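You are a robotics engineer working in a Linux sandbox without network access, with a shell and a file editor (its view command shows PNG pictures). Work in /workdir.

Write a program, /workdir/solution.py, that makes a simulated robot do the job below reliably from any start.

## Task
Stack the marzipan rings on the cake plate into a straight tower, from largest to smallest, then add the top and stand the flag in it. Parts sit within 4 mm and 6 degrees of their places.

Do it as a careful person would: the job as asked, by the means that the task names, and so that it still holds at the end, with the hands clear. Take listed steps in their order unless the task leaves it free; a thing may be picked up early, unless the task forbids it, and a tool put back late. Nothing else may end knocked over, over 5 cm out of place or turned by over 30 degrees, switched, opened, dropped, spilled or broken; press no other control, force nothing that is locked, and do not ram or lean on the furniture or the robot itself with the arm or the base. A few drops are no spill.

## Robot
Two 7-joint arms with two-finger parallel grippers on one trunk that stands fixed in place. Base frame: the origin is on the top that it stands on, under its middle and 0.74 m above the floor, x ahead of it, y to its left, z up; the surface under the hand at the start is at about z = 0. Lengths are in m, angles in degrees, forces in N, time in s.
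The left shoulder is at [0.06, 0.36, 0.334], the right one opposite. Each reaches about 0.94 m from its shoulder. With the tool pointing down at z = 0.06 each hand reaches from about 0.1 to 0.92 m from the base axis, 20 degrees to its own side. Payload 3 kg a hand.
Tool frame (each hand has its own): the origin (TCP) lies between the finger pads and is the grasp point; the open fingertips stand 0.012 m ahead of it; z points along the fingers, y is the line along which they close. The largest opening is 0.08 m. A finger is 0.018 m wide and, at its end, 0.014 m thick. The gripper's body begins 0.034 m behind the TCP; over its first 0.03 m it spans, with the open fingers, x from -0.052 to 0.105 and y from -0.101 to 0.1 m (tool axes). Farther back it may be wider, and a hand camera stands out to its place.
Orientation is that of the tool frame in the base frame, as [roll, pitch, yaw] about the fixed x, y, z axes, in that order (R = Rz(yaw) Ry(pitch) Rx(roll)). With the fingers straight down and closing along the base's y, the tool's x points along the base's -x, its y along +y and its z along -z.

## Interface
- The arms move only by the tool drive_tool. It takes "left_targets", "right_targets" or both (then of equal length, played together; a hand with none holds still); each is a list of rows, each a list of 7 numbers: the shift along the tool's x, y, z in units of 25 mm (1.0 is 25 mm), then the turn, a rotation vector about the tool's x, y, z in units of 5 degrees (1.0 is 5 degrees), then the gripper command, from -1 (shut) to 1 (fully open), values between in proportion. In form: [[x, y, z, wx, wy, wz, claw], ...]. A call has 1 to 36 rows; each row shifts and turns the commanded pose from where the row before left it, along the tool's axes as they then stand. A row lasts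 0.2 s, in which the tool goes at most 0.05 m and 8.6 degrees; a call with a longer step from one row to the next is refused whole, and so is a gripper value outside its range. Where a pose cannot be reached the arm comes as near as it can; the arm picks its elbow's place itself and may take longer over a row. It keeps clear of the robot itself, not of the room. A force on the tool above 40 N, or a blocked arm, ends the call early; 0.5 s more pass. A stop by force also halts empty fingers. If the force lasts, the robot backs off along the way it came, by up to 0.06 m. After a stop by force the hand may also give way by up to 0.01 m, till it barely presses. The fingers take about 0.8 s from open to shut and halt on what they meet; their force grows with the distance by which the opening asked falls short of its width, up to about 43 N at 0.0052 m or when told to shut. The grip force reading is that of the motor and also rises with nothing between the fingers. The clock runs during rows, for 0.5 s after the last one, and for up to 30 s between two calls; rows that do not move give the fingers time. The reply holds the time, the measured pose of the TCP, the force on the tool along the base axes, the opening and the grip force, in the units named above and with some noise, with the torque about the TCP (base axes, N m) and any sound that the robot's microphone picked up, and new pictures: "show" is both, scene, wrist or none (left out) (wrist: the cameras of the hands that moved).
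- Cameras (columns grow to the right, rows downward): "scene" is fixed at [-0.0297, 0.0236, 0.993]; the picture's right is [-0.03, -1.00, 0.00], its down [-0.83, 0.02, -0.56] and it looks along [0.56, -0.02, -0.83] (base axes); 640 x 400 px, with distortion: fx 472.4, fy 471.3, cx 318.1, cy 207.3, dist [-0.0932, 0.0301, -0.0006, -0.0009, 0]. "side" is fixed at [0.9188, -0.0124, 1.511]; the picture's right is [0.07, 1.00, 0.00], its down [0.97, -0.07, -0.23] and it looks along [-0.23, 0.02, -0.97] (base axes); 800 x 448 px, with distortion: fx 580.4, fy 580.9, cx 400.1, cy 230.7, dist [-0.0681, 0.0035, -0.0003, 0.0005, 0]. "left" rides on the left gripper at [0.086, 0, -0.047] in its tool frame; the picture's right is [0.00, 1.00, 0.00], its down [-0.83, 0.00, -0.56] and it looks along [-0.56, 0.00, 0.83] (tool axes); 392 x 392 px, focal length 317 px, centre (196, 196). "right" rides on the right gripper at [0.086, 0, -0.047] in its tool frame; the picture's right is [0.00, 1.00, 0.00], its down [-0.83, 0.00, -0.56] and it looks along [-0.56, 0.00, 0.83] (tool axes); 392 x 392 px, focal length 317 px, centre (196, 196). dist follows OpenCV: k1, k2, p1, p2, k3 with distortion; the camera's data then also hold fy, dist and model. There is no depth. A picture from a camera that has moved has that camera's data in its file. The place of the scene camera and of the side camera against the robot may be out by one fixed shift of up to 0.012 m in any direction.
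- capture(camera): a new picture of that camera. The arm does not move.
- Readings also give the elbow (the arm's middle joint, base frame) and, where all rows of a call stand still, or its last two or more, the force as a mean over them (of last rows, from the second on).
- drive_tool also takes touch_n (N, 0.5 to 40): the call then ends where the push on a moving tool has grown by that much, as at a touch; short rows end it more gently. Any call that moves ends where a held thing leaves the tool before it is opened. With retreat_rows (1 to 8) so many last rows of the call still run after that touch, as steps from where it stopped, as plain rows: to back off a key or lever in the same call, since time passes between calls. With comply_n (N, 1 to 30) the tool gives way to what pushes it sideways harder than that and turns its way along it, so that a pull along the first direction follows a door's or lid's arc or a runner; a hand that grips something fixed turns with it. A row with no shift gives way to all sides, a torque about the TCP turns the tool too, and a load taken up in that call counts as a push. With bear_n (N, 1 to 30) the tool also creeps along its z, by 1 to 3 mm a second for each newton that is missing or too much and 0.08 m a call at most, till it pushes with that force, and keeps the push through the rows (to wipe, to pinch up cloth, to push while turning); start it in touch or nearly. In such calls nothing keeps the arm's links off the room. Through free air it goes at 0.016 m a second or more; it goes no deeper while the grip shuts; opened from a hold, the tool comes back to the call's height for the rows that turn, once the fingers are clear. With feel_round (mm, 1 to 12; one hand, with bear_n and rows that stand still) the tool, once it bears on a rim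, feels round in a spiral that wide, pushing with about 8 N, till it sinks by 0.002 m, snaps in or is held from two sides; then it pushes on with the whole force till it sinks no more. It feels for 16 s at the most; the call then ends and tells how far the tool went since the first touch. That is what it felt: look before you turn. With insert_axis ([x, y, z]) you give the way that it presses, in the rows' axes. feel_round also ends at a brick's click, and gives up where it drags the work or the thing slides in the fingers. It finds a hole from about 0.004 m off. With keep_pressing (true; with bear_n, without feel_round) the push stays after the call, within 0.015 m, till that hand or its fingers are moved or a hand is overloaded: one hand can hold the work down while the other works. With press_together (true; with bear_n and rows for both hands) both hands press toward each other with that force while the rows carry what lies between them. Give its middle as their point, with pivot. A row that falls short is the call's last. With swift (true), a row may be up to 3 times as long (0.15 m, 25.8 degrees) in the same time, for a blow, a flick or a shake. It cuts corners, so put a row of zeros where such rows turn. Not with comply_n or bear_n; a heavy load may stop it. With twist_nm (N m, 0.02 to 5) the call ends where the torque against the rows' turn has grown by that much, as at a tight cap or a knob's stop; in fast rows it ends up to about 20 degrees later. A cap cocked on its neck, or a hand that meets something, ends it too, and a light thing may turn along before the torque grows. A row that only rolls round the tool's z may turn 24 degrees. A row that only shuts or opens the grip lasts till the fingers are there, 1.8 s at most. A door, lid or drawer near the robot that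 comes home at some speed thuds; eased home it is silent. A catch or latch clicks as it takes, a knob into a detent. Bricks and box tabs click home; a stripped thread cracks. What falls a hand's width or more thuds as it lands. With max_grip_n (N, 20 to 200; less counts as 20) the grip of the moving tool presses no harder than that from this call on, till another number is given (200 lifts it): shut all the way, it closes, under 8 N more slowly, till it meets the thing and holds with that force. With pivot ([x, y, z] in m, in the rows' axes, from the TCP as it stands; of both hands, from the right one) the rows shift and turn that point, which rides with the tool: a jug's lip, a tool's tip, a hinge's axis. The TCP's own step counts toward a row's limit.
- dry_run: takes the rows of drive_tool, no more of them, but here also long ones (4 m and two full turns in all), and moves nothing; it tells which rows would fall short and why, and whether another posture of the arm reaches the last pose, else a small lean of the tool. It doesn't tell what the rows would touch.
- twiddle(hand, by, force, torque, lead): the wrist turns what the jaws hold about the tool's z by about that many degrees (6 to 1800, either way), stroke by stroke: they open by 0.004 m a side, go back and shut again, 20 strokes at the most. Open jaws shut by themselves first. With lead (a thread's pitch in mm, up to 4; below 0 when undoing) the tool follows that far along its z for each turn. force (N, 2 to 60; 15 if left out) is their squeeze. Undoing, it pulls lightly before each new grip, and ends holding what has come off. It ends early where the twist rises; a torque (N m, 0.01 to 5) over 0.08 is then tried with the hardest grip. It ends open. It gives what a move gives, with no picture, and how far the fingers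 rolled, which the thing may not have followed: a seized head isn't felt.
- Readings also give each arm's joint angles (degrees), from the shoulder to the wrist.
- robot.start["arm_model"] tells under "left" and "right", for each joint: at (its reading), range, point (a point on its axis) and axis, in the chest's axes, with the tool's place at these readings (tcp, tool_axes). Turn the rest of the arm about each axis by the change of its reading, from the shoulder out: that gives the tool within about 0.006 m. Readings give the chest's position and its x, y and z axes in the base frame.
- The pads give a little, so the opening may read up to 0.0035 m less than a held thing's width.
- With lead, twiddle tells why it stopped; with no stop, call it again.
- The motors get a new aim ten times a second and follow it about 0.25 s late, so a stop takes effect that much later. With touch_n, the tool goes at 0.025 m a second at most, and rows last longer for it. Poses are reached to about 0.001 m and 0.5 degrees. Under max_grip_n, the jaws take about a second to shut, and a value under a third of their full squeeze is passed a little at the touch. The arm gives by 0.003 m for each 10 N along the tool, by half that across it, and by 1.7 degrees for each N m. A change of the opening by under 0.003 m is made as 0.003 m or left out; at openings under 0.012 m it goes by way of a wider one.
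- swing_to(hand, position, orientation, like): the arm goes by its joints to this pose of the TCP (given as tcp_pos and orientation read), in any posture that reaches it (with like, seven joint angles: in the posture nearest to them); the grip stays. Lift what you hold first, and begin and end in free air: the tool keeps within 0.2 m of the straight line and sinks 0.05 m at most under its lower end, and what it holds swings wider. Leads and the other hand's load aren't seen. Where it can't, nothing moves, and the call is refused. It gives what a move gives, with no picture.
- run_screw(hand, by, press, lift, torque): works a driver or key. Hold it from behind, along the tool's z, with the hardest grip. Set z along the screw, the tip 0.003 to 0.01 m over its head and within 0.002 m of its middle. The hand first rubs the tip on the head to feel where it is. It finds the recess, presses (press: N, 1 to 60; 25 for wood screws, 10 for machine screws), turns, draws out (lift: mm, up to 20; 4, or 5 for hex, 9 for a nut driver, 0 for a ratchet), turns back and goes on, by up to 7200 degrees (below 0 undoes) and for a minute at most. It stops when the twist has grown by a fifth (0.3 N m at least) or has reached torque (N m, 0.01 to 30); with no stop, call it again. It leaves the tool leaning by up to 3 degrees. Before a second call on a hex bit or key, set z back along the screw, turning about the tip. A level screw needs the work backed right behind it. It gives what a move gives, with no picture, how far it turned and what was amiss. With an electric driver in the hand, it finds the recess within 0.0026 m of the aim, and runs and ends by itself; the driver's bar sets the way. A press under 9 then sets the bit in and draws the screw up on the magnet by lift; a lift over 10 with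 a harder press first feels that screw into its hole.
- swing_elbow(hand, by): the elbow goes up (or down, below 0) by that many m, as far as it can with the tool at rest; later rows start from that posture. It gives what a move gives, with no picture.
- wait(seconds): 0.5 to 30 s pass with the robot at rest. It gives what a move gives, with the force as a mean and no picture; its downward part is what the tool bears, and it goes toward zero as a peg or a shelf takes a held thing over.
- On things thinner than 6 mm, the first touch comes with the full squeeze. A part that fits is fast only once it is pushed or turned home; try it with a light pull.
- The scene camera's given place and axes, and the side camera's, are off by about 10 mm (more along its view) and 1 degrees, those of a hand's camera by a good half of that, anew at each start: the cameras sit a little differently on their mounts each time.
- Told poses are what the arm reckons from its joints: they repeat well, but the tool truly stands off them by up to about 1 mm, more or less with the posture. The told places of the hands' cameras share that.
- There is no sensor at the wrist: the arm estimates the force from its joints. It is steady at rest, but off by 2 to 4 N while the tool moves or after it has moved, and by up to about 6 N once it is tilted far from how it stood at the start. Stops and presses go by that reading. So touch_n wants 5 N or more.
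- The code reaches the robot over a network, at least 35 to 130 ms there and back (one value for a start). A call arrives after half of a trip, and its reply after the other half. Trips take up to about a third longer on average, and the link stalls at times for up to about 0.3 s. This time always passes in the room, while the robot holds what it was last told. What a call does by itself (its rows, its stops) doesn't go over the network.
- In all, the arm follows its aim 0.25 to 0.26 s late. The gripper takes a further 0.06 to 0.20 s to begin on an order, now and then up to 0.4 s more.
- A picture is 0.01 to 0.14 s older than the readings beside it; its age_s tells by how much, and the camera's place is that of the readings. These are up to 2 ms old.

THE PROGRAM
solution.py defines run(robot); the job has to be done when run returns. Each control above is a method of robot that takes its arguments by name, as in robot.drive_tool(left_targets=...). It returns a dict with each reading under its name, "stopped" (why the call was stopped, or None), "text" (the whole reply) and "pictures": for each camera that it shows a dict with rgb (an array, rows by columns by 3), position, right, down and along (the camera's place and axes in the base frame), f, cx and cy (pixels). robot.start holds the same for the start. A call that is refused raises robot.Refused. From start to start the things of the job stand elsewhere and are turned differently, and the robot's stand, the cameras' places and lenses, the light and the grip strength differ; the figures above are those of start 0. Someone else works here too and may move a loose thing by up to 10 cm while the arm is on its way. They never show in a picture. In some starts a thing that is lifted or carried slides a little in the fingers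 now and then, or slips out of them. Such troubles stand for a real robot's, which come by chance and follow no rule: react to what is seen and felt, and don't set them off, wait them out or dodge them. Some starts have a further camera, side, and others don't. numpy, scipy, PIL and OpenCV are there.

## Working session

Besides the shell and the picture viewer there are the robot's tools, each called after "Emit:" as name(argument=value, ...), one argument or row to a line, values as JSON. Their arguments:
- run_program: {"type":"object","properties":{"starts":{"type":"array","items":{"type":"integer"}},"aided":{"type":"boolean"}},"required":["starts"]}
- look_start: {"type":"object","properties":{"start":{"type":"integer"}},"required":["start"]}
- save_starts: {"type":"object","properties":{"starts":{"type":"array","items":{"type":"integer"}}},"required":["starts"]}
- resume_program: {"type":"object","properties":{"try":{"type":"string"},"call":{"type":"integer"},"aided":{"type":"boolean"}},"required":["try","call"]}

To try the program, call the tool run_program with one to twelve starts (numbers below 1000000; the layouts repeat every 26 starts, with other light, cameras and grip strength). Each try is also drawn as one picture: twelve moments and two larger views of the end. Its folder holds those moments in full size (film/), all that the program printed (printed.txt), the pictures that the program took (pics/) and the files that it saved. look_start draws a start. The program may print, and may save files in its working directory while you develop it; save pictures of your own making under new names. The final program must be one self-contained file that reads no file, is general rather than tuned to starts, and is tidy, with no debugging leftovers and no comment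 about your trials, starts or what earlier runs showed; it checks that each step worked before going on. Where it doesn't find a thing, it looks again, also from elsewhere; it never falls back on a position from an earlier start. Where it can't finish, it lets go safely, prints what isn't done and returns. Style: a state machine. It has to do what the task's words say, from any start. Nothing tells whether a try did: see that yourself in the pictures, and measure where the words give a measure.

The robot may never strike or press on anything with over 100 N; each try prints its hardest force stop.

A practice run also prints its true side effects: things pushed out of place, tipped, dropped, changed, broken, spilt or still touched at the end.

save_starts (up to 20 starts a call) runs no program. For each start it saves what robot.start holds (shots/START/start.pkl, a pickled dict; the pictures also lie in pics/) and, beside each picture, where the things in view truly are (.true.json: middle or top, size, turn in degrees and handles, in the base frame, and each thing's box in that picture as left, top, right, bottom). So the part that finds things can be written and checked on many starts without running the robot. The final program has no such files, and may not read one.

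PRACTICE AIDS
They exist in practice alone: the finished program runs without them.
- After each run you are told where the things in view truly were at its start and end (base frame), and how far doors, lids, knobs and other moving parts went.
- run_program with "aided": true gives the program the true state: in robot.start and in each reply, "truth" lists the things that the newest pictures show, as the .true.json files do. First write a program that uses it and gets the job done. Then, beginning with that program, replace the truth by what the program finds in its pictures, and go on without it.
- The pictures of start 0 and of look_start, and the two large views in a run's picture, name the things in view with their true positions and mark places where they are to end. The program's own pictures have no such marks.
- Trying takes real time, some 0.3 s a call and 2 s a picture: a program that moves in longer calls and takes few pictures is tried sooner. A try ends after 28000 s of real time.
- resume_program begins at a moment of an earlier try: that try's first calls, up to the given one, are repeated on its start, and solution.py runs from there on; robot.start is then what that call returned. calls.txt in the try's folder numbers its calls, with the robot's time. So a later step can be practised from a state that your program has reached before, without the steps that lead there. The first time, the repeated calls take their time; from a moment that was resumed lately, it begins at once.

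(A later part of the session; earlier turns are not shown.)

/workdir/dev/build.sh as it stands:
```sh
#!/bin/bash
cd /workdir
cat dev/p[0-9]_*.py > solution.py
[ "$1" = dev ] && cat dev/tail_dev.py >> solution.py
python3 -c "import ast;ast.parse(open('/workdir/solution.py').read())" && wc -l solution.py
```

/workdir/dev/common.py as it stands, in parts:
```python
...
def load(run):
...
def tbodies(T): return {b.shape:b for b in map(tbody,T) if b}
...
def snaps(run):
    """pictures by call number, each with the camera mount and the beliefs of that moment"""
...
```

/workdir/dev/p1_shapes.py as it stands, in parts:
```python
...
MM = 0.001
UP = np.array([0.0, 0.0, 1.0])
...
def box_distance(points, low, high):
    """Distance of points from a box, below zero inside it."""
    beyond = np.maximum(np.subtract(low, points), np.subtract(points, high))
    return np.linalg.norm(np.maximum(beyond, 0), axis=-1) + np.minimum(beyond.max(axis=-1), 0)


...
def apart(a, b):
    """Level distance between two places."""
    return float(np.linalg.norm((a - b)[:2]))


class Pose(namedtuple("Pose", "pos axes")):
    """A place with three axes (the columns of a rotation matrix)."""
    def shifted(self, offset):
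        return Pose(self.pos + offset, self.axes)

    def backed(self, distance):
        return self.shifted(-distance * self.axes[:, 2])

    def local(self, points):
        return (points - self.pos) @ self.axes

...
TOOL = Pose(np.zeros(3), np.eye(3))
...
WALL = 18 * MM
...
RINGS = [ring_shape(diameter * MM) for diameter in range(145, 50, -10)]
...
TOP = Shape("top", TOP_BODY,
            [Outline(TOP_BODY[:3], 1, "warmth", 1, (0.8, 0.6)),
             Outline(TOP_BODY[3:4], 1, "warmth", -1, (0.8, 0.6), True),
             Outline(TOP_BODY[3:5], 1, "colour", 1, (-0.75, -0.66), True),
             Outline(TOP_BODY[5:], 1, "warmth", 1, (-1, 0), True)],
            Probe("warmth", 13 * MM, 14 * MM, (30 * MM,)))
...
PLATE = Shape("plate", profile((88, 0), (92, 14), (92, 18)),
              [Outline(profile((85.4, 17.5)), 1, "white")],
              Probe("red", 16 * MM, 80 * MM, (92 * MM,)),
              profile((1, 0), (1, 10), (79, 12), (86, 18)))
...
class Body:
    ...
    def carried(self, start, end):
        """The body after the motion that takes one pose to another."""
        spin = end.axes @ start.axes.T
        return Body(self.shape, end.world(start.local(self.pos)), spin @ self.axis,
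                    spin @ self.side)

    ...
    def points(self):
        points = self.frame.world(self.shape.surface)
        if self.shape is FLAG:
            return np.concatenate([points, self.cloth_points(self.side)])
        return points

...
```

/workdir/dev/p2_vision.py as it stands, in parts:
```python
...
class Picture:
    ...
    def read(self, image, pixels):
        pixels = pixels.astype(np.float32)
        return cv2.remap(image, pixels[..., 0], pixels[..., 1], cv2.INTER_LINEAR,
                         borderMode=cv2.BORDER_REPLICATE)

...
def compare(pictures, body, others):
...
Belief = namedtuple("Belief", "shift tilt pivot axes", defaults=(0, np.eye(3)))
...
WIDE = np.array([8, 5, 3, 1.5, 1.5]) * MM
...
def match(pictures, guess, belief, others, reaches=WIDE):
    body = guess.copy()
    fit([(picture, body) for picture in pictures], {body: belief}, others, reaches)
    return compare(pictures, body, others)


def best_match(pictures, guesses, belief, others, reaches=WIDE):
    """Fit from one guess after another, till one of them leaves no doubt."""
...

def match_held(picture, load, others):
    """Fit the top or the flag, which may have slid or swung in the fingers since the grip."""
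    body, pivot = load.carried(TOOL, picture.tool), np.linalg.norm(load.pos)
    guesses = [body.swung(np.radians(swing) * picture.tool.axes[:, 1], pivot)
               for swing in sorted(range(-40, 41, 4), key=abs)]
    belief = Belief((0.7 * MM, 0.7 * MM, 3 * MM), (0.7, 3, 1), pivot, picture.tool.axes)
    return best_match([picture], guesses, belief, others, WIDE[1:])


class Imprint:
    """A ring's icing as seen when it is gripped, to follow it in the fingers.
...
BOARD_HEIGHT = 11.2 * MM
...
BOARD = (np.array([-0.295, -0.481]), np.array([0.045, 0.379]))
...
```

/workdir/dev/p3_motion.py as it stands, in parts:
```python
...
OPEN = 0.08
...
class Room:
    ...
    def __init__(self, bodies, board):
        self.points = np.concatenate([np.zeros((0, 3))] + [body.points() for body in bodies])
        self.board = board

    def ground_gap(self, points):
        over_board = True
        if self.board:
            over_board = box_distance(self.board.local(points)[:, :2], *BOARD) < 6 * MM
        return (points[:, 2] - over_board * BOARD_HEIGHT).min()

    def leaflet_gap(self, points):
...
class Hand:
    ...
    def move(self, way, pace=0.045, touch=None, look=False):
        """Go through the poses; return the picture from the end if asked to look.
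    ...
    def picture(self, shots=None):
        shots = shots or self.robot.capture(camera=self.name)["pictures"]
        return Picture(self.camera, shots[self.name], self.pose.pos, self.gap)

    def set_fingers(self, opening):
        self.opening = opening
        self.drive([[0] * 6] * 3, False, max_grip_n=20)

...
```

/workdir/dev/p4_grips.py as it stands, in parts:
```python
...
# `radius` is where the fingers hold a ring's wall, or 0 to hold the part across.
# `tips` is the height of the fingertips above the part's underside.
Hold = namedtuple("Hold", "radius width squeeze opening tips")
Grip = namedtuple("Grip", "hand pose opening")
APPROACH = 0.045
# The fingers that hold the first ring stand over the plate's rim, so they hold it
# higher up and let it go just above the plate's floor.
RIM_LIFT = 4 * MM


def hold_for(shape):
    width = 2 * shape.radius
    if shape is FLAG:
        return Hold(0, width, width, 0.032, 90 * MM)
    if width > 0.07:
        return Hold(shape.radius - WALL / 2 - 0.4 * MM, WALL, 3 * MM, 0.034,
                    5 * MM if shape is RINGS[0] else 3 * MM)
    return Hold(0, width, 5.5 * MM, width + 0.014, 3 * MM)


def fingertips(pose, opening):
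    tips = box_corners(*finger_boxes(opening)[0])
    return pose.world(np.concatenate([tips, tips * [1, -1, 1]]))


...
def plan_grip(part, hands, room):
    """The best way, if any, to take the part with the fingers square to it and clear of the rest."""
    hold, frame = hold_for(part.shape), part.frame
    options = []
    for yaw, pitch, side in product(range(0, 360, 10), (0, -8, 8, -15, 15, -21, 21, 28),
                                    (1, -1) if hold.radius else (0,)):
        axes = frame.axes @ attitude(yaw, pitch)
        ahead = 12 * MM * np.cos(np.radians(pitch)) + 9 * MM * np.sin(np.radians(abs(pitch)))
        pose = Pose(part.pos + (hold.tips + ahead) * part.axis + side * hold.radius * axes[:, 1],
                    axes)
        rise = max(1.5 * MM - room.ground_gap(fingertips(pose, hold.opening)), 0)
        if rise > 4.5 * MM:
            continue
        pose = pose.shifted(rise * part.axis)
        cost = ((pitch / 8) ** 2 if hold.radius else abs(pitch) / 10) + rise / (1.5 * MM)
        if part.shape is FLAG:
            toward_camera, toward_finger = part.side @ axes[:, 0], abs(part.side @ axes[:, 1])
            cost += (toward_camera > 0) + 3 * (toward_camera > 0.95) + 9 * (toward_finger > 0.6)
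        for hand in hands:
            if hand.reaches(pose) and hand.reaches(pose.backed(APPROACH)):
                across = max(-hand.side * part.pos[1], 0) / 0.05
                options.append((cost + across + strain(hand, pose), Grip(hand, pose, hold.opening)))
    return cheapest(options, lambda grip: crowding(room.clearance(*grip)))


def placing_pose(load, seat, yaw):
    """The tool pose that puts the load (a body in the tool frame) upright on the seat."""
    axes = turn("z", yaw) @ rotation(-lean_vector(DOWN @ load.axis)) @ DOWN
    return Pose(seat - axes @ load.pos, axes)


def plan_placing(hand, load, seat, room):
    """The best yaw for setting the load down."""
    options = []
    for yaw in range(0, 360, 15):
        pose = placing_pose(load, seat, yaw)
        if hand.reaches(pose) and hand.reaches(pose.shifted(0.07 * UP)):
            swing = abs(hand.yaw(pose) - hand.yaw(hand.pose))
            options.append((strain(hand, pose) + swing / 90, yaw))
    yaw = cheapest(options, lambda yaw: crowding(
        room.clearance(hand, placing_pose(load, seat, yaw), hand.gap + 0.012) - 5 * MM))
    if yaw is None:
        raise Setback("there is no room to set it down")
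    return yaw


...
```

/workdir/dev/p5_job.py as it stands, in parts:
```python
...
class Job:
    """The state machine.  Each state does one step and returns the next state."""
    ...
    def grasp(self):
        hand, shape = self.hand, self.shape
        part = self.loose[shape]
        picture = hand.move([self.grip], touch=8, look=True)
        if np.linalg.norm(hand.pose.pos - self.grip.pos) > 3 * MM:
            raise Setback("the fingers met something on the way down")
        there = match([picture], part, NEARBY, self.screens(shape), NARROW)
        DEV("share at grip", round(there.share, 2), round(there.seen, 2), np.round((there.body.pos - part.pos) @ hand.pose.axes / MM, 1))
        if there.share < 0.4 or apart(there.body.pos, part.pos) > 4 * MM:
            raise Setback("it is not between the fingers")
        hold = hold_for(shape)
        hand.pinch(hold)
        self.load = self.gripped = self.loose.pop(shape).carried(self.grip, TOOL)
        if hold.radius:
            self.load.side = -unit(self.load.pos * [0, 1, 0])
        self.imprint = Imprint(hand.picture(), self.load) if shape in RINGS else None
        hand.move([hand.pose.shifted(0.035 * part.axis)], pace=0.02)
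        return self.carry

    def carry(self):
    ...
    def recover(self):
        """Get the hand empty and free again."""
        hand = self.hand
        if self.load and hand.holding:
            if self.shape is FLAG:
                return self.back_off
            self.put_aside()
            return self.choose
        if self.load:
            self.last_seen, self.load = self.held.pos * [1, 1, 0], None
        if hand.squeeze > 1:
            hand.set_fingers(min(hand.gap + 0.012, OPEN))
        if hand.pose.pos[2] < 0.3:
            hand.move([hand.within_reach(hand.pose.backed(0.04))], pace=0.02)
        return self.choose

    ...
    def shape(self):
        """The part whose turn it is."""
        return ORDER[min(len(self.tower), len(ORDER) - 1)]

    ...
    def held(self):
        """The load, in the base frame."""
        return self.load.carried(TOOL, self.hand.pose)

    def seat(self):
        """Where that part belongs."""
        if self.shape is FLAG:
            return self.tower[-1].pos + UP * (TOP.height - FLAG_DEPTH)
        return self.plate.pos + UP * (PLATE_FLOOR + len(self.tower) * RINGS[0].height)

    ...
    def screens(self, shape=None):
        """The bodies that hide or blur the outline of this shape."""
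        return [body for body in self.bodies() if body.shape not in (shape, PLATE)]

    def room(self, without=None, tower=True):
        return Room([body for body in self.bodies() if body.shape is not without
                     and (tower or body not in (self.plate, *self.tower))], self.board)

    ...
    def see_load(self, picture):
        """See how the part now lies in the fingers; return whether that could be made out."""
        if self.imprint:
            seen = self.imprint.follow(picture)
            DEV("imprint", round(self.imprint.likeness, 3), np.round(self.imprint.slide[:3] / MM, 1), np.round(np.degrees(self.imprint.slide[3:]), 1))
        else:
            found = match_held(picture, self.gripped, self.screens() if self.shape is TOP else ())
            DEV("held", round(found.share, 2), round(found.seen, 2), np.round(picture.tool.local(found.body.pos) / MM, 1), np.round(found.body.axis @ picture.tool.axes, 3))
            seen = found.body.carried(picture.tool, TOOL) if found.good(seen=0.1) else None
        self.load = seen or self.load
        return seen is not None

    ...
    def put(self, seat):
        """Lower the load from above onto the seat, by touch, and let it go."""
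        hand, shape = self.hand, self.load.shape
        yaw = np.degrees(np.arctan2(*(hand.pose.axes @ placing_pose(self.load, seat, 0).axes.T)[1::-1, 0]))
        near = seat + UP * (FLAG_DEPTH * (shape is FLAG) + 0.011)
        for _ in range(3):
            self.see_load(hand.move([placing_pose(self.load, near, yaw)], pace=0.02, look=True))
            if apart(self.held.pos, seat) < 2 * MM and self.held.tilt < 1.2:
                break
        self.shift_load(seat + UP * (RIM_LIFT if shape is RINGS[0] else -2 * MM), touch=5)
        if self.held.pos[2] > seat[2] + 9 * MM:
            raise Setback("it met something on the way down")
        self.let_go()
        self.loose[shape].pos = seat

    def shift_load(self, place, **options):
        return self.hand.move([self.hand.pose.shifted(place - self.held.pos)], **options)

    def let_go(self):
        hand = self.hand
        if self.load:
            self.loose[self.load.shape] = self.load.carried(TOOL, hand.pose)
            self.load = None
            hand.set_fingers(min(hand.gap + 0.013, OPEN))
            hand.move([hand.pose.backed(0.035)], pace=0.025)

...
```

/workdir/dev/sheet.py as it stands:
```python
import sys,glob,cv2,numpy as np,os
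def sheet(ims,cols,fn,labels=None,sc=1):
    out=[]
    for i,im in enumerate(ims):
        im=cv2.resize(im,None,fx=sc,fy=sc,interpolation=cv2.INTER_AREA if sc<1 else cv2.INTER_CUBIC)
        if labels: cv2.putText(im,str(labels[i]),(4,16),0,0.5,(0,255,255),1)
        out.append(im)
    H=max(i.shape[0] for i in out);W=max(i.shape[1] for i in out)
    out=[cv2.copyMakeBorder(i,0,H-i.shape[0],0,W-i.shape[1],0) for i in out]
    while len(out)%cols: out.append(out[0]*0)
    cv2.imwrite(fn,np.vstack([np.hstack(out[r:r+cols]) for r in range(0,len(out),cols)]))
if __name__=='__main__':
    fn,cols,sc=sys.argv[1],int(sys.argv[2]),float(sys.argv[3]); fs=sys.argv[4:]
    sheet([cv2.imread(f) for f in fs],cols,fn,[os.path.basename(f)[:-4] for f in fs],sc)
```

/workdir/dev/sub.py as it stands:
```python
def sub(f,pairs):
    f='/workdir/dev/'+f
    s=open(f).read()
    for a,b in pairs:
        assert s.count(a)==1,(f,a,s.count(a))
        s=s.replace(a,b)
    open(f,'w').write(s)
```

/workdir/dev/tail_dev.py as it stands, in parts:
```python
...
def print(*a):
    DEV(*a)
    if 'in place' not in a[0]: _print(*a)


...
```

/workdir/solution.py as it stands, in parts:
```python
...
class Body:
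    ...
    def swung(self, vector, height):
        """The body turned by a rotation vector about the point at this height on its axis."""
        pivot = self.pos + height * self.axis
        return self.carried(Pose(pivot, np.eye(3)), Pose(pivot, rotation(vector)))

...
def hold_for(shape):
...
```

```bash
cd /workdir/dev; python3 - <<'EOF'
from sub import sub
sub('p3_motion.py',[
('''        self.board = board

    def ground_gap(self, points):
        over_board = True
        if self.board:
            over_board = box_distance(self.board.local(points)[:, :2], *BOARD) < 6 * MM
        return (points[:, 2] - over_board * BOARD_HEIGHT).min()
''','''        self.plates = [body for body in bodies if body.shape is PLATE]
        self.board = board

    def ground_gap(self, points):
        """The least height of the points above the table, the board or the plate's rim."""
        ground = np.full(len(points), BOARD_HEIGHT)
        if self.board:
            ground *= box_distance(self.board.local(points)[:, :2], *BOARD) < 6 * MM
        for plate in self.plates:
            radii = np.linalg.norm((points - plate.pos)[:, :2], axis=1)
            ground[radii < PLATE.radius + 6 * MM] = plate.pos[2] + PLATE.height
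        return (points[:, 2] - ground).min()
''')])
sub('p4_grips.py',[
('''# `tips` is the height of the fingertips above the part's underside.
Hold = namedtuple("Hold", "radius width squeeze opening tips")
''','''# `tips` and `waist` are the heights of the fingertips and of the pads' bearing above its underside.
Hold = namedtuple("Hold", "radius width squeeze opening tips waist", defaults=(3 * MM, 10 * MM))
'''),
('''APPROACH = 0.045
# The fingers that hold the first ring stand over the plate's rim, so they hold it
# higher up and let it go just above the plate's floor.
RIM_LIFT = 4 * MM
''','''APPROACH = 0.045
RELEASE = 0.013
'''),
('''        return Hold(0, width, width, 0.032, 90 * MM)
    if width > 0.07:
        return Hold(shape.radius - WALL / 2 - 0.4 * MM, WALL, 3 * MM, 0.034,
                    5 * MM if shape is RINGS[0] else 3 * MM)
    return Hold(0, width, 5.5 * MM, width + 0.014, 3 * MM)
''','''        return Hold(0, width, width, 0.032, 90 * MM, 101 * MM)
    if width < 0.07:
        return Hold(0, width, 5.5 * MM, width + 0.014)
    hold = Hold(shape.radius - WALL / 2 - 0.4 * MM, WALL, 3 * MM, 0.034)
    return hold._replace(tips=5 * MM) if shape is RINGS[0] else hold
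'''),
('''        ahead = 12 * MM * np.cos(np.radians(pitch)) + 9 * MM * np.sin(np.radians(abs(pitch)))
        pose = Pose(part.pos + (hold.tips + ahead) * part.axis + side * hold.radius * axes[:, 1],
                    axes)
''','''        pose = Pose(part.pos + hold.waist * part.axis + side * hold.radius * axes[:, 1], axes)
        ahead = 12 * MM + 9 * MM * np.tan(np.radians(abs(pitch)))
        pose = pose.backed(ahead - (hold.waist - hold.tips) / np.cos(np.radians(pitch)))
'''),
('''        pose = pose.shifted(rise * part.axis)
''','''        pose = pose.backed(rise / np.cos(np.radians(pitch)))
'''),
('hand.gap + 0.012) - 5 * MM))','hand.gap + RELEASE) - 5 * MM))'),
])
sub('p5_job.py',[
('''        self.imprint = Imprint(hand.picture(), self.load) if shape in RINGS else None
        hand.move([hand.pose.shifted(0.035 * part.axis)], pace=0.02)
        return self.carry
''','''        if shape is RINGS[0] and apart(part.pos, self.seat()) < 0.02:
            return self.slide_home
        self.imprint = Imprint(hand.picture(), self.load) if shape in RINGS else None
        hand.move([hand.pose.shifted(0.035 * part.axis)], pace=0.02)
        return self.carry

    def slide_home(self):
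        """Centre the first ring.  On the plate, the rim leaves too little of it to lift it by."""
        self.shift_load(self.seat() + 0.5 * MM * UP, touch=8)
        self.let_go()
        return self.verify
'''),
('''        self.shift_load(seat + UP * (RIM_LIFT if shape is RINGS[0] else -2 * MM), touch=5)
        if self.held.pos[2] > seat[2] + 9 * MM:
''','''        tips = fingertips(placing_pose(self.load, seat, yaw), hand.gap + RELEASE)
        lift = max(1.5 * MM - self.room().ground_gap(tips), -2 * MM)
        self.shift_load(seat + lift * UP, touch=5)
        if self.held.pos[2] > seat[2] + max(lift + 3 * MM, 9 * MM):
'''),
('''        """Lower the load from above onto the seat, by touch, and let it go."""
''','''        """Lower the load onto the seat by touch, or till the fingers near the plate's rim."""
'''),
('hand.set_fingers(min(hand.gap + 0.013, OPEN))','hand.set_fingers(min(hand.gap + RELEASE, OPEN))'),
('hand.set_fingers(min(hand.gap + 0.012, OPEN))','hand.set_fingers(min(hand.gap + RELEASE, OPEN))'),
])
EOF
cat plantest.py | head -40; cd /workdir; grep -h "^imprint" runs/020*/dev.txt runs/019*/dev.txt | python3 -c "
import sys,re
for l in sys.stdin:
    v=[float(x) for x in re.findall(r'-?\d+\.\d*',l)]
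    if v[0]<.9 or max(map(abs,v[1:4]))>1.5 or max(map(abs,v[4:]))>2.5: print(l.strip())
"; grep -h "^held" runs/020*/dev.txt | head -70
```

```text
exec(open('/workdir/dev/common.py').read())
import json
class R: pass
def truth(s):
    T={}
    for f in glob.glob(f'/workdir/shots/{s}/pics/*.true.json'):
        d=json.load(open(f)); d=d if isinstance(d,list) else d.get('things',d)
        for o in d: T[(o['name'],round(o['size'][0],3))]=o
    return list(T.values())
worst=[]
for s in range(26):
    r=R(); r.start=pickle.load(open(f'/workdir/shots/{s}/start.pkl','rb'))
    J=Job(r); TT=truth(s); T=tbodies(TT); bo=[o for o in TT if 'board' in o['name']][0]
    J.plate=T.pop(PLATE); J.plate.pos[2]=BOARD_HEIGHT; T[FLAG].pos[2]=BOARD_HEIGHT; J.holder=Body(HOLDER,T[FLAG].pos); J.board=Pose(J.holder.pos,turn('z',bo['yaw']-90)); T[FLAG].side=J.board.axes[:,1]
    for sh,b in T.items():
        if b.ttilt>3 and sh is not FLAG:
            l=J.board.local(b.pos)[:2]; d=np.concatenate([BOARD[0]-l,l-BOARD[1]]); k=d.argmax(); out=J.board.axes[:,k%2]*(1 if k>1 else -1)
            m=b.middle; b.axis=unit(UP+np.tan(np.radians(b.ttilt))*out); b.pos=m-b.axis*sh.height/2; b.pos[2]-=b.lowest
        elif sh is not FLAG: b.pos[2]=BOARD_HEIGHT if b.pos[2]>.006 else 0
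    J.loose=T; line=f'{s}:'; t0=time.time()
    for h in J.hands: h.pose=h.rest
    for sh in ORDER:
        try:
            b=J.loose[sh]; g=plan_grip(b,J.hands,J.room(sh)); h=g.hand; c=J.room(sh).clearance(*g)
            pitch=np.degrees(np.arcsin((b.frame.axes.T@g.pose.axes)[2,0])); rise=(b.frame.local(g.pose.pos)[2]-hold_for(sh).tips-.012)*1000
            v=plan_view(h,b.middle,.21,h.yaw(g.pose),0,J.room(),J.tower); n1=len(J.room().route(h,v,OPEN,None)); h.pose=v
            n2=len(J.room().route(h,g.pose.backed(APPROACH),g.opening,None))
            load=J.loose.pop(sh).carried(g.pose,TOOL); h.pose=g.pose.shifted(.035*b.axis); h.gap=hold_for(sh).width
            yaw=plan_placing(h,load,J.seat(),J.room(sh,False)); goal=placing_pose(load,J.seat()+UP*HOVER,yaw)
            w=J.room().route(h,goal,h.gap,load); h.pose=h.rest
            line+=f' | {h.name[0]}{h.twist(g.pose):.0f} c{c*1000:.0f}'+(f' p{pitch:.0f}' if abs(pitch)>1 else '')+(f' r{rise:.0f}' if rise>.5 else '')+(f' T{b.tilt:.0f}' if b.tilt>3 else '')+f' {n1}{n2}{len(w)}'
        except Setback as e: line+=f' | FAIL {sh.name} {e} {b.pos}'; J.loose.pop(sh,None)
        J.tower.append(Body(sh,J.seat()))
    print(line,f'{time.time()-t0:.1f}s')
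imprint 0.96 [-1.8 -0.   0.6] [-0.  -0.4  1.6]
imprint 0.96 [-1.7  0.   0.6] [ 0.  -0.4  1.6]
imprint 0.975 [-0.1  0.  -0. ] [-0.4 -0.2 -3.3]
imprint 0.989 [-0.1  0.   0.1] [-0.3  0.  -3.3]
imprint 0.958 [1.6 0.9 1. ] [ 8.2 -1.3  0.3]
imprint 0.963 [1.6 1.  1. ] [ 8.2 -1.5  0.3]
imprint 0.98 [ 3.2 -0.2  2.6] [-2.1 -0.6 -2.4]
imprint 0.979 [ 3.2 -0.2  2.6] [-2.1 -0.7 -2.5]
imprint 0.958 [ 0.3 -0.3  3.4] [-3.8 -0.1 -0.6]
imprint 0.95 [ 0.3 -0.3  3.4] [-3.9 -0.1 -0.6]
imprint 0.963 [ 3.  -0.8  3.9] [-3.9 -0.1 -2.1]
imprint 0.957 [ 2.9 -0.8  4. ] [-4.  -0.1 -2.1]
imprint 0.892 [-0.   0.   0.2] [-0.1  0.3 -0.1]
imprint 0.97 [ 0.4 -1.   1.8] [-4.1 -5.7 -1.7]
imprint 0.969 [ 0.4 -1.   2. ] [-4.2 -5.5 -1.7]
held 0.84 0.67 [ 0.3  0.1 15.4] [-0.021  0.001 -1.   ]
held 0.86 0.49 [-0.4  0.1 15.1] [ 0.009  0.001 -1.   ]
held 0.86 0.51 [ 1.   0.1 15.6] [-0.058  0.002 -0.998]
held 0.88 0.49 [-0.8  0.1 15.1] [ 0.03   0.001 -1.   ]
held 0.86 0.68 [ 0.2  0.1 16.2] [-0.023  0.001 -1.   ]
held 0.86 0.49 [-0.3  0.1 15.9] [ 0.005  0.001 -1.   ]
held 0.86 0.51 [ 1.1  0.1 16.4] [-0.065  0.002 -0.998]
held 0.84 0.49 [ 0.2  0.1 16.1] [-0.021  0.001 -1.   ]
held 1.0 0.86 [ -0.    0.  102.6] [ 0.  0. -1.]
held 1.0 0.86 [ -0.2   0.  102.5] [ 0.002  0.    -1.   ]
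held 0.97 0.4 [-4.6  0.  16.3] [ 0.265  0.001 -0.964]
held 0.94 0.35 [-4.4  0.1 16.4] [ 0.255 -0.001 -0.967]
held 0.98 0.86 [1.200e+00 1.000e-01 1.009e+02] [-0.012 -0.001 -1.   ]
held 0.98 0.86 [1.200e+00 1.000e-01 1.009e+02] [-0.012 -0.001 -1.   ]
held 0.92 0.69 [ 0.1 -0.4 14.9] [-0.014 -0.001 -1.   ]
held 0.86 0.5 [-0.1 -0.2 14.7] [-0.004 -0.002 -1.   ]
held 1.0 0.86 [ -0.3  -0.2 100.9] [ 0.002 -0.    -1.   ]
held 1.0 0.86 [ -0.3  -0.2 100.9] [ 0.003  0.    -1.   ]
held 0.95 0.23 [-4.5  0.3 14.9] [ 0.261  0.001 -0.965]
held 0.92 0.15 [-4.4  0.2 15. ] [ 0.257  0.001 -0.966]
held 1.0 0.86 [  0.2   0.5 102.1] [-0.002  0.001 -1.   ]
held 1.0 0.86 [1.000e-01 5.000e-01 1.021e+02] [-0.     0.001 -1.   ]
held 0.93 0.33 [-2.2 -0.  16.7] [ 0.133 -0.001 -0.991]
held 0.9 0.23 [-2.1 -0.  16.8] [ 0.127 -0.    -0.992]
held 1.0 0.86 [  0.4   0.8 102.5] [-0.004 -0.008 -1.   ]
held 0.96 0.86 [  0.4   0.8 102.7] [-0.003 -0.008 -1.   ]
held 0.89 0.64 [ 2.1 -0.6 15.7] [-0.143 -0.    -0.99 ]
held 0.83 0.51 [ 2.3 -0.5 15.7] [-0.146 -0.001 -0.989]
held 0.98 0.85 [  2.1  -0.5 102.1] [-0.02 -0.   -1.  ]
held 0.96 0.85 [  2.4  -0.5 102.1] [-0.024  0.001 -1.   ]
held 1.0 0.3 [-0.1  0.1 14.2] [ 0.002  0.001 -1.   ]
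held 1.0 0.13 [-0.   0.1 14.2] [-0.001  0.001 -1.   ]
held 1.0 0.86 [  0.4  -0.2 102.5] [-0.004  0.003 -1.   ]
held 1.0 0.86 [  0.5  -0.2 102.5] [-0.004  0.003 -1.   ]
held 1.0 0.43 [ 5.7  0.2 15.3] [-0.344  0.    -0.939]
held 1.0 0.25 [ 5.6  0.2 15.1] [-0.33  -0.    -0.944]
held 1.0 0.84 [  0.3   0.8 101.7] [-0.003 -0.005 -1.   ]
held 1.0 0.84 [  0.3   0.8 101.7] [-0.003 -0.004 -1.   ]
held 1.0 0.35 [ 4.1  0.  16. ] [-0.248  0.    -0.969]
held 1.0 0.17 [ 4.3  0.  16.1] [-0.256  0.    -0.967]
held 0.98 0.88 [  0.3  -0.9 101.6] [-0.003  0.002 -1.   ]
held 0.98 0.88 [  0.2  -0.9 101.6] [-0.002  0.002 -1.   ]
```

```bash
cd /workdir; grep -n -A3 -B1 "^held" runs/020_start0/dev.txt | cut -c1-300 | head -24; python3 dev/plantest.py 2>&1 | grep -c FAIL;  python3 dev/plantest.py | cut -c1-250 | head -14
```

```text
181-   [150] t=358.8 cpu=0.6 carry/travel top r 17 p=[0.4654, -0.0061, 0.2622] o=[-180.0, -0.2, -105.2] F=[1.0, -0.9, -1.8] gap=0.0382 12.4 q=[19, 3, 22, 126, -2, 52, -32]  held true [1.  0.2 2.2] tilt 0 est [ 0.  -0.   1.2]
182:held 0.84 0.67 [ 0.3  0.1 15.4] [-0.021  0.001 -1.   ]
183-   [151] t=361.3 cpu=0.7 set_down/put top r 6 p=[0.4648, -0.0062, 0.2188] o=[180.0, 1.6, -105.0] F=[0.2, 0.2, 0.5] gap=0.0382 12.3 q=[19, 7, 22, 129, -2, 43, -32]  held true [ 0.8 -0.4  1.8] tilt 2 est [0.  0.1 1.7]
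184:held 0.86 0.49 [-0.4  0.1 15.1] [ 0.009  0.001 -1.   ]
185-   [152] t=363.2 cpu=0.6 set_down/put top r 4 p=[0.465, -0.0069, 0.2187] o=[179.7, -0.6, -105.0] F=[0.5, 0.7, 0.4] gap=0.0382 11.9 q=[20, 8, 22, 128, -4, 46, -31]  held true [ 0.1 -0.   1.7] tilt 1 est [-0.3  0.1  1.4]
186:held 0.86 0.51 [ 1.   0.1 15.6] [-0.058  0.002 -0.998]
187-   [153] t=365.2 cpu=0.5 set_down/put top r 4 p=[0.464, -0.0052, 0.2187] o=[-179.7, 3.2, -105.4] F=[1.8, 0.4, -0.2] gap=0.0382 12.4 q=[19, 6, 22, 130, -1, 41, -33]  held true [ 0.9 -0.2  1.7] tilt 3 est [0.2 0.1 1.9]
188:held 0.88 0.49 [-0.8  0.1 15.1] [ 0.03   0.001 -1.   ]
189-   [154] t=367.1 cpu=0.1 set_down/put/shift_load top r 5 p=[0.4644, -0.0079, 0.2068] o=[-179.8, 3.1, -105.4] F=[0.8, 0.4, 1.2] gap=0.0382 12.2 q=[19, 7, 22, 131, -2, 40, -33] stopped in row 5 (right hand): the force on the tool changed by as much as was asked; the commanded pose now l held true 
190-   [155] t=368.4 cpu=0.0 set_down/put/let_go top r 3 p=[0.4644, -0.008, 0.2067] o=[-179.8, 3.1, -105.4] F=[1.2, 0.8, -0.9] gap=0.0511 0.0 q=[19, 7, 22, 131, -2, 40, -33] 
191-   [156] t=370.0 cpu=0.0 set_down/put/let_go top r 5 p=[0.4635, -0.0098, 0.2416] o=[-179.8, 3.1, -105.4] F=[1.1, -1.3, -0.8] gap=0.0511 0.0 q=[19, 3, 22, 130, 0, 44, -34] 
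--
201-   [164] t=391.6 cpu=0.0 carry/travel top r 4 p=[0.4647, -0.005, 0.2624] o=[180.0, 0.1, -104.9] F=[0.9, -1.4, -0.7] gap=0.0382 18.5 q=[20, 3, 21, 126, -1, 51, -33]  held true [ 0.9 -0.5  2.4] tilt 0 est [0.  0.  1.3]
202:held 0.86 0.68 [ 0.2  0.1 16.2] [-0.023  0.001 -1.   ]
203-   [165] t=394.1 cpu=0.8 set_down/put top r 6 p=[0.4644, -0.0064, 0.219] o=[-180.0, 1.5, -104.9] F=[0.8, -0.9, 1.0] gap=0.0382 18.5 q=[20, 7, 21, 129, -2, 43, -33]  held true [0.8 0.2 3. ] tilt 2 est [-0.1  0.1  2.4]
204:held 0.86 0.49 [-0.3  0.1 15.9] [ 0.005  0.001 -1.   ]
205-   [166] t=396.1 cpu=0.6 set_down/put top r 4 p=[0.4653, -0.0061, 0.2188] o=[180.0, -0.5, -105.0] F=[0.4, -0.7, -0.4] gap=0.0382 18.3 q=[21, 8, 21, 128, -4, 46, -31]  held true [0.9 0.1 2.8] tilt 1 est [-0.3  0.1  2.2]
206:held 0.86 0.51 [ 1.1  0.1 16.4] [-0.065  0.002 -0.998]
207-   [167] t=398.0 cpu=0.6 set_down/put top r 4 p=[0.4645, -0.0065, 0.2198] o=[179.8, 4.0, -104.8] F=[0.2, -0.3, 0.8] gap=0.0382 18.6 q=[20, 6, 21, 131, 0, 41, -35]  held true [0.8 0.3 2.8] tilt 4 est [0.2 0.1 2.6]
208:held 0.84 0.49 [ 0.2  0.1 16.1] [-0.021  0.001 -1.   ]
209-   [168] t=400.7 cpu=0.6 set_down/put/shift_load top r 5 p=[0.4641, -0.0063, 0.2076] o=[179.8, 3.9, -104.8] F=[1.2, -0.2, 0.8] gap=0.0382 18.6 q=[20, 7, 21, 131, 0, 39, -34] stopped in row 5 (right hand): the force on the tool changed by as much as was asked; the commanded pose now l held true [
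210-   [169] t=402.1 cpu=0.0 set_down/put/let_go top r 3 p=[0.4639, -0.0061, 0.2064] o=[179.8, 3.9, -104.8] F=[1.0, -0.1, -0.2] gap=0.0511 0.0 q=[20, 7, 21, 131, 0, 39, -34] 
211-   [170] t=403.6 cpu=0.0 set_down/put/let_go top r 5 p=[0.4638, -0.0086, 0.242] o=[179.8, 3.9, -104.8] F=[1.0, -1.2, 0.2] gap=0.0511 0.0 q=[19, 3, 21, 130, 2, 44, -36] 
--
0
0: | r-6 c34 T8 113 | l-4 c29 112 | r-3 c43 T9 111 | l-77 c11 p-15 r2 T9 113 | r4 c20 112 | l-1 c41 T11 112 | r-0 c27 112 | l2 c46 112 | r-3 c29 112 | l-16 c14 112 | r-1 c20 112 | r-0 c30 113 6.6s
1: | r2 c35 T8 112 | l3 c29 112 | r-1 c18 112 | l-80 c9 p-21 r2 T8 113 | r-12 c23 112 | l0 c35 112 | r2 c41 112 | l3 c46 112 | r-3 c35 112 | l45 c8 p-8 r1 112 | r-33 c12 p-21 r2 T25 112 | l2 c32 113 6.7s
2: | r0 c29 113 | l-3 c21 112 | r0 c44 112 | l2 c44 T10 112 | r0 c30 112 | l2 c46 112 | r1 c40 112 | l1 c46 112 | r-5 c32 112 | l-6 c19 112 | l-10 c12 p-8 r1 112 | r2 c31 113 6.7s
3: | r-1 c48 112 | l4 c29 112 | r2 c46 112 | l-36 c13 112 | r4 c29 112 | l-1 c46 112 | r-1 c30 112 | l-1 c29 112 | r-5 c46 112 | l-19 c17 112 | l31 c3 p15 r2 132 | l-3 c32 113 7.7s
4: | r-1 c48 112 | l-0 c30 112 | r-3 c46 T10 111 | l-53 c15 p-15 r2 T11 113 | r-0 c25 112 | l2 c46 112 | r-1 c21 112 | l-3 c46 112 | r-18 c30 p-8 r1 T20 112 | r16 c9 p-8 r1 112 | r2 c41 112 | l0 c33 113 6.7s
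5: | r3 c37 113 | l-18 c17 112 | r4 c46 112 | l-73 c7 p-21 r2 T9 113 | r-2 c29 112 | l1 c46 112 | r-0 c19 112 | l1 c36 112 | r-1 c34 112 | l30 c27 T19 112 | r13 c15 112 | r3 c30 113 6.8s
6: | r-4 c37 113 | l-3 c46 112 | r2 c46 112 | l9 c14 p8 r1 113 | r-3 c29 112 | l3 c40 T13 112 | r-1 c32 112 | l-1 c42 112 | r2 c46 112 | l-51 c3 p-21 r2 112 | r56 c11 p-15 r2 112 | r2 c31 113 8.1s
7: | r-0 c48 112 | l-0 c46 112 | r3 c45 T9 111 | l-4 c43 112 | r-1 c29 112 | l-5 c40 T12 112 | r2 c31 112 | l-1 c45 112 | r-0 c24 112 | l113 c6 p28 r3 122 | r-2 c46 112 | l0 c33 113 7.3s
8: | r36 c19 p-8 r1 T7 113 | l-0 c22 112 | r-3 c46 112 | l-3 c46 112 | r4 c29 112 | l-0 c22 112 | r1 c46 112 | l1 c29 112 | r-4 c24 112 | l7 c15 112 | r-2 c17 112 | r0 c43 113 5.7s
9: | r21 c24 113 | l-4 c29 112 | r3 c46 112 | l-22 c22 112 | r1 c28 112 | l-2 c46 112 | r1 c37 112 | l-1 c37 112 | r3 c30 112 | l-2 c46 112 | r7 c18 112 | r-0 c32 113 6.8s
10: | r27 c23 T8 113 | l4 c29 112 | r-2 c29 112 | l12 c16 p8 r1 113 | r2 c29 112 | l1 c46 112 | r-2 c46 112 | l-2 c38 112 | r0 c46 112 | l-48 c3 p-21 r2 112 | l-96 c8 p8 r1 T19 122 | r4 c31 113 8.4s
11: | r2 c37 T8 113 | l1 c24 112 | r-2 c46 112 | l-21 c33 T9 112 | r-20 c24 112 | l-2 c32 112 | r-1 c30 112 | l0 c21 112 | r-34 c29 T18 112 | l62 c22 p-8 r1 T22 122 | l-1 c46 112 | l-2 c19 113 5.7s
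12: | r25 c12 113 | l-2 c16 112 | r5 c44 112 | l-4 c23 112 | r1 c21 112 | l-7 c37 p-8 r1 T12 111 | r13 c34 112 | l3 c46 112 | r-4 c24 112 | l-24 c24 T15 112 | r-8 c7 p-21 r2 112 | l7 c27 p-8 r1 112 5.0s
13: | r-2 c47 112 | l2 c29 112 | r-0 c29 112 | l-63 c14 p-8 r1 113 | r4 c28 112 | l2 c44 112 | r1 c21 112 | l2 c46 112 | r1 c46 112 | l0 c18 112 | r55 c6 p-15 r2 112 | l1 c32 113 7.9s
```

```bash
cd /workdir; cat > /tmp/e.py <<'EOF'
exec(open('/workdir/dev/common.py').read())
for run in sys.argv[1:]:
    S=snaps(run); g=None
    for n in sorted(S):
        p=S[n]
        if not(p.tag.endswith(' top') and p.load): g=None; continue
        if p.tag.startswith('carry'): g=p.load
        others=[b for s,b in p.before.items() if s is not PLATE]
        body=g.carried(TOOL,p.tool)
        out=[]
        for m in (compare([p],body,others),match([p],body,Belief((.7*MM,.7*MM,3*MM),(.7,.7,.7),.01,p.tool.axes),others,WIDE[1:]),match_held(p,g,others)):
            d=(m.body.pos-body.pos)@p.tool.axes*1000
            out.append(f'{m.share:.2f} {d} {np.degrees((m.body.axis-body.axis)@p.tool.axes[:,0]):.1f}')
        t=tbodies(p.truth or []).get(TOP)
        print(run[4:],n,p.tag[:5],*out,sep=' | ',end=' ')
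        print('true',(t.middle-body.middle)@p.tool.axes*1000 if t else '')
EOF
python3 /tmp/e.py $(ls runs | grep -E "^020" | grep -v start46) 019_start4 019_start24 019_start28 019_start33
```

```text
start0 | 150 | carry | 0.88 [0. 0. 0.] 0.0 | 0.88 [0.   0.13 0.36] -0.3 | 0.84 [0.31 0.13 0.41] -1.2 true [0.97 0.15 0.95]
start0 | 151 | set_d | 0.79 [0. 0. 0.] 0.0 | 0.81 [-0.17  0.1   0.31] -0.2 | 0.86 [-0.39  0.07  0.13] 0.5 true [ 0.77 -0.4   0.53]
start0 | 152 | set_d | 0.77 [0. 0. 0.] 0.0 | 0.81 [-0.18  0.19  0.34] -0.2 | 0.86 [1.02 0.06 0.59] -3.3 true [ 0.08 -0.03  0.45]
start0 | 153 | set_d | 0.84 [0. 0. 0.] 0.0 | 0.81 [-0.16  0.08  0.31] -0.2 | 0.88 [-0.79  0.06  0.06] 1.7 true [ 0.86 -0.2   0.41]
start0 | 164 | carry | 0.53 [0. 0. 0.] 0.0 | 0.88 [-0.11  0.12  1.12] -0.3 | 0.86 [0.22 0.11 1.17] -1.3 true [ 0.89 -0.55  1.15]
start0 | 165 | set_d | 0.53 [0. 0. 0.] 0.0 | 0.84 [-0.18  0.09  1.01] -0.2 | 0.86 [-0.33  0.09  0.92] 0.3 true [0.76 0.23 1.73]
start0 | 166 | set_d | 0.51 [0. 0. 0.] 0.0 | 0.79 [-0.18  0.15  1.1 ] -0.3 | 0.86 [1.14 0.06 1.36] -3.7 true [0.92 0.06 1.56]
start0 | 167 | set_d | 0.51 [0. 0. 0.] 0.0 | 0.84 [-0.18  0.13  1.11] -0.3 | 0.84 [0.22 0.13 1.14] -1.2 true [0.8  0.35 1.5 ]
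start29 | 151 | carry | 0.97 [0. 0. 0.] 0.0 | 0.97 [-0.14  0.03 -0.04] 0.1 | 0.97 [-0.26  0.02 -0.05] 0.4 true [ 0.44 -0.27  0.56]
start29 | 152 | set_d | 0.94 [0. 0. 0.] 0.0 | 0.94 [-0.08  0.11  0.05] -0.0 | 0.94 [0.   0.12 0.07] -0.2 true [ 0.52 -0.72  0.79]
start31 | 161 | carry | 0.76 [0. 0. 0.] 0.0 | 0.93 [-0.13 -0.4  -0.15] -0.2 | 0.92 [ 0.07 -0.42 -0.14] -0.8 true [ 0.45 -0.24  0.85]
start31 | 162 | set_d | 0.72 [0. 0. 0.] 0.0 | 0.86 [-0.17 -0.24 -0.29] -0.1 | 0.86 [-0.1  -0.24 -0.31] -0.2 true [-0.05  0.12  0.25]
start40 | 147 | carry | 0.30 [0. 0. 0.] 0.0 | 0.95 [-0.09  0.31 -1.44] 0.0 | 0.95 [-0.12  0.31 -1.48] 0.1 true [-0.5   0.35  0.2 ]
start40 | 148 | set_d | 0.13 [0. 0. 0.] 0.0 | 0.92 [-0.06  0.22 -1.43] -0.0 | 0.92 [-0.02  0.23 -1.39] -0.1 true [0.14 0.28 0.59]
start41 | 150 | carry | 0.88 [0. 0. 0.] 0.0 | 0.93 [-0.02 -0.04  0.54] -0.0 | 0.93 [ 0.03 -0.    0.69] -0.4 true [0.14 0.14 1.85]
start41 | 151 | set_d | 0.94 [0. 0. 0.] 0.0 | 0.88 [-0.09 -0.02  0.61] -0.1 | 0.90 [ 0.13 -0.05  0.79] -0.7 true [-0.61  0.04  2.05]
start42 | 148 | carry | 0.74 [0. 0. 0.] 0.0 | 0.89 [-0.21 -0.62 -0.28] -0.1 | 0.88 [-0.15 -0.64 -0.29] -0.2 true [0.12 0.59 0.81]
start42 | 149 | set_d | 0.74 [0. 0. 0.] 0.0 | 0.81 [-0.11 -0.45 -0.29] -0.1 | 0.83 [ 0.02 -0.46 -0.33] -0.4 true [0.55 0.25 0.64]
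start43 | 147 | carry | 0.73 [0. 0. 0.] 0.0 | 1.00 [-0.08  0.08 -0.78] 0.0 | 1.00 [-0.09  0.08 -0.81] 0.1 true [-1.36  0.06  1.05]
start43 | 148 | set_d | 0.55 [0. 0. 0.] 0.0 | 1.00 [-0.04  0.06 -0.79] -0.0 | 1.00 [-0.03  0.06 -0.78] -0.0 true [-0.96  0.89  1.45]
start44 | 149 | carry | 0.06 [0. 0. 0.] 0.0 | 0.97 [-0.32  0.17 -0.94] 0.2 | 1.00 [-0.56  0.18 -0.96] 0.8 true [-0.33 -0.11  0.25]
start44 | 150 | set_d | 0.06 [0. 0. 0.] 0.0 | 0.96 [-0.19  0.16 -1.01] 0.2 | 1.00 [-0.61  0.17 -1.19] 1.6 true [ 0.26 -0.07  0.46]
start47 | 159 | carry | 1.00 [0. 0. 0.] 0.0 | 1.00 [-0.18  0.01 -0.25] 0.0 | 1.00 [-0.29  0.01 -0.38] 0.6 true [0.72 0.15 0.46]
start47 | 160 | set_d | 1.00 [0. 0. 0.] 0.0 | 1.00 [-0.03  0.02 -0.25] 0.0 | 1.00 [-0.07  0.02 -0.29] 0.2 true [1.04 0.45 0.49]
start4 | 146 | carry | 0.29 [0. 0. 0.] 0.0 | 0.97 [-0.01 -0.08 -1.22] -0.2 | 1.00 [ 0.18 -0.14 -0.81] -1.5 true [-1.29 -0.17  0.75]
start4 | 147 | set_d | 0.30 [0. 0. 0.] 0.0 | 0.93 [-0.11  0.07 -1.28] -0.1 | 0.94 [ 0.32  0.01 -0.84] -1.6 true [-0.86 -0.29  0.77]
start24 | 147 | carry | 0.72 [0. 0. 0.] 0.0 | 1.00 [-0.16  0.1  -0.66] 0.1 | 1.00 [-0.35  0.12 -0.94] 0.9 true [-0.48  0.24  0.59]
start24 | 148 | set_d | 0.75 [0. 0. 0.] 0.0 | 1.00 [-0.03  0.2  -0.61] 0.0 | 1.00 [-0.06  0.2  -0.65] 0.1 true [-0.42  0.16  0.07]
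start28 | 150 | carry | 1.00 [0. 0. 0.] 0.0 | 1.00 [-0.02 -0.19 -0.37] -0.0 | 1.00 [ 0.02 -0.19 -0.29] -0.3 true [ 0.8  -0.46  1.11]
start28 | 151 | set_d | 1.00 [0. 0. 0.] 0.0 | 1.00 [-0.04 -0.14 -0.37] -0.0 | 1.00 [ 0.14 -0.1  -0.21] -0.6 true [-0.1   0.38  0.63]
start33 | 155 | carry | 0.66 [0. 0. 0.] 0.0 | 0.87 [0.07 0.63 0.79] -0.2 | 0.87 [0.31 0.66 0.86] -0.9 true [ 0.41 -1.51  1.54]
start33 | 156 | set_d | 0.60 [0. 0. 0.] 0.0 | 0.79 [-0.14  0.55  0.89] -0.2 | 0.91 [-0.39  0.63  0.71] 0.6 true [ 0.56 -0.88  1.15]
start33 | 157 | set_d | 0.60 [0. 0. 0.] 0.0 | 0.79 [-0.13  0.6   0.9 ] -0.2 | 0.91 [-0.5   0.53  0.56] 1.0 true [-0.04 -1.03  1.95]
```

```bash
cd /workdir/dev; python3 - <<'EOF'
from sub import sub
sub('p2_vision.py',[
('''def match_held(picture, load, others):
    """Fit the top or the flag, which may have slid or swung in the fingers since the grip."""
    body, pivot = load.carried(TOOL, picture.tool), np.linalg.norm(load.pos)
    guesses = [body.swung(np.radians(swing) * picture.tool.axes[:, 1], pivot)
               for swing in sorted(range(-40, 41, 4), key=abs)]
    belief = Belief((0.7 * MM, 0.7 * MM, 3 * MM), (0.7, 3, 1), pivot, picture.tool.axes)
    return best_match([picture], guesses, belief, others, WIDE[1:])
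''','''def match_held(picture, load, pivot, others):
    """Fit the top or the flag, which may have slid or swung in the fingers since the grip."""
    body = load.carried(TOOL, picture.tool)
    belief = Belief((0.7 * MM, 0.7 * MM, 3 * MM), (0.7, 0.7, 1), pivot, picture.tool.axes)
    found = match([picture], body, belief, others, WIDE[1:])
    if body.shape is TOP and found.share > 0.75:
        return found
    guesses = [body.swung(np.radians(swing) * picture.tool.axes[:, 1], pivot)
               for swing in sorted(range(-40, 41, 4), key=abs)]
    return best_match([picture], guesses, belief._replace(tilt=(0.7, 3, 1)), others, WIDE[1:])
''')])
sub('p5_job.py',[
('''            found = match_held(picture, self.gripped, self.screens() if self.shape is TOP else ())
''','''            found = match_held(picture, self.gripped, hold_for(self.shape).waist,
                               self.screens() if self.shape is TOP else ())
''')])
EOF
cat > extra_ring0.py <<'EOF'

_put = Job.put
def _biased(self, seat):
    if self.shape is RINGS[0] and self.tries[self.shape] == 1:
        a = self.robot.start['left_tcp_pos'][0] * 1e4
        self.rest_ = seat
        seat = seat + 0.004 * np.array([np.cos(a), np.sin(a), 0])
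    _put(self, seat)
Job.put = _biased
_choose = Job.choose
def _short(self):
    return self.finish if len(self.tower) == 1 else _choose(self)
Job.choose = _short
EOF
./build.sh dev; cat extra_ring0.py >> ../solution.py
```

```text
1624 solution.py
```

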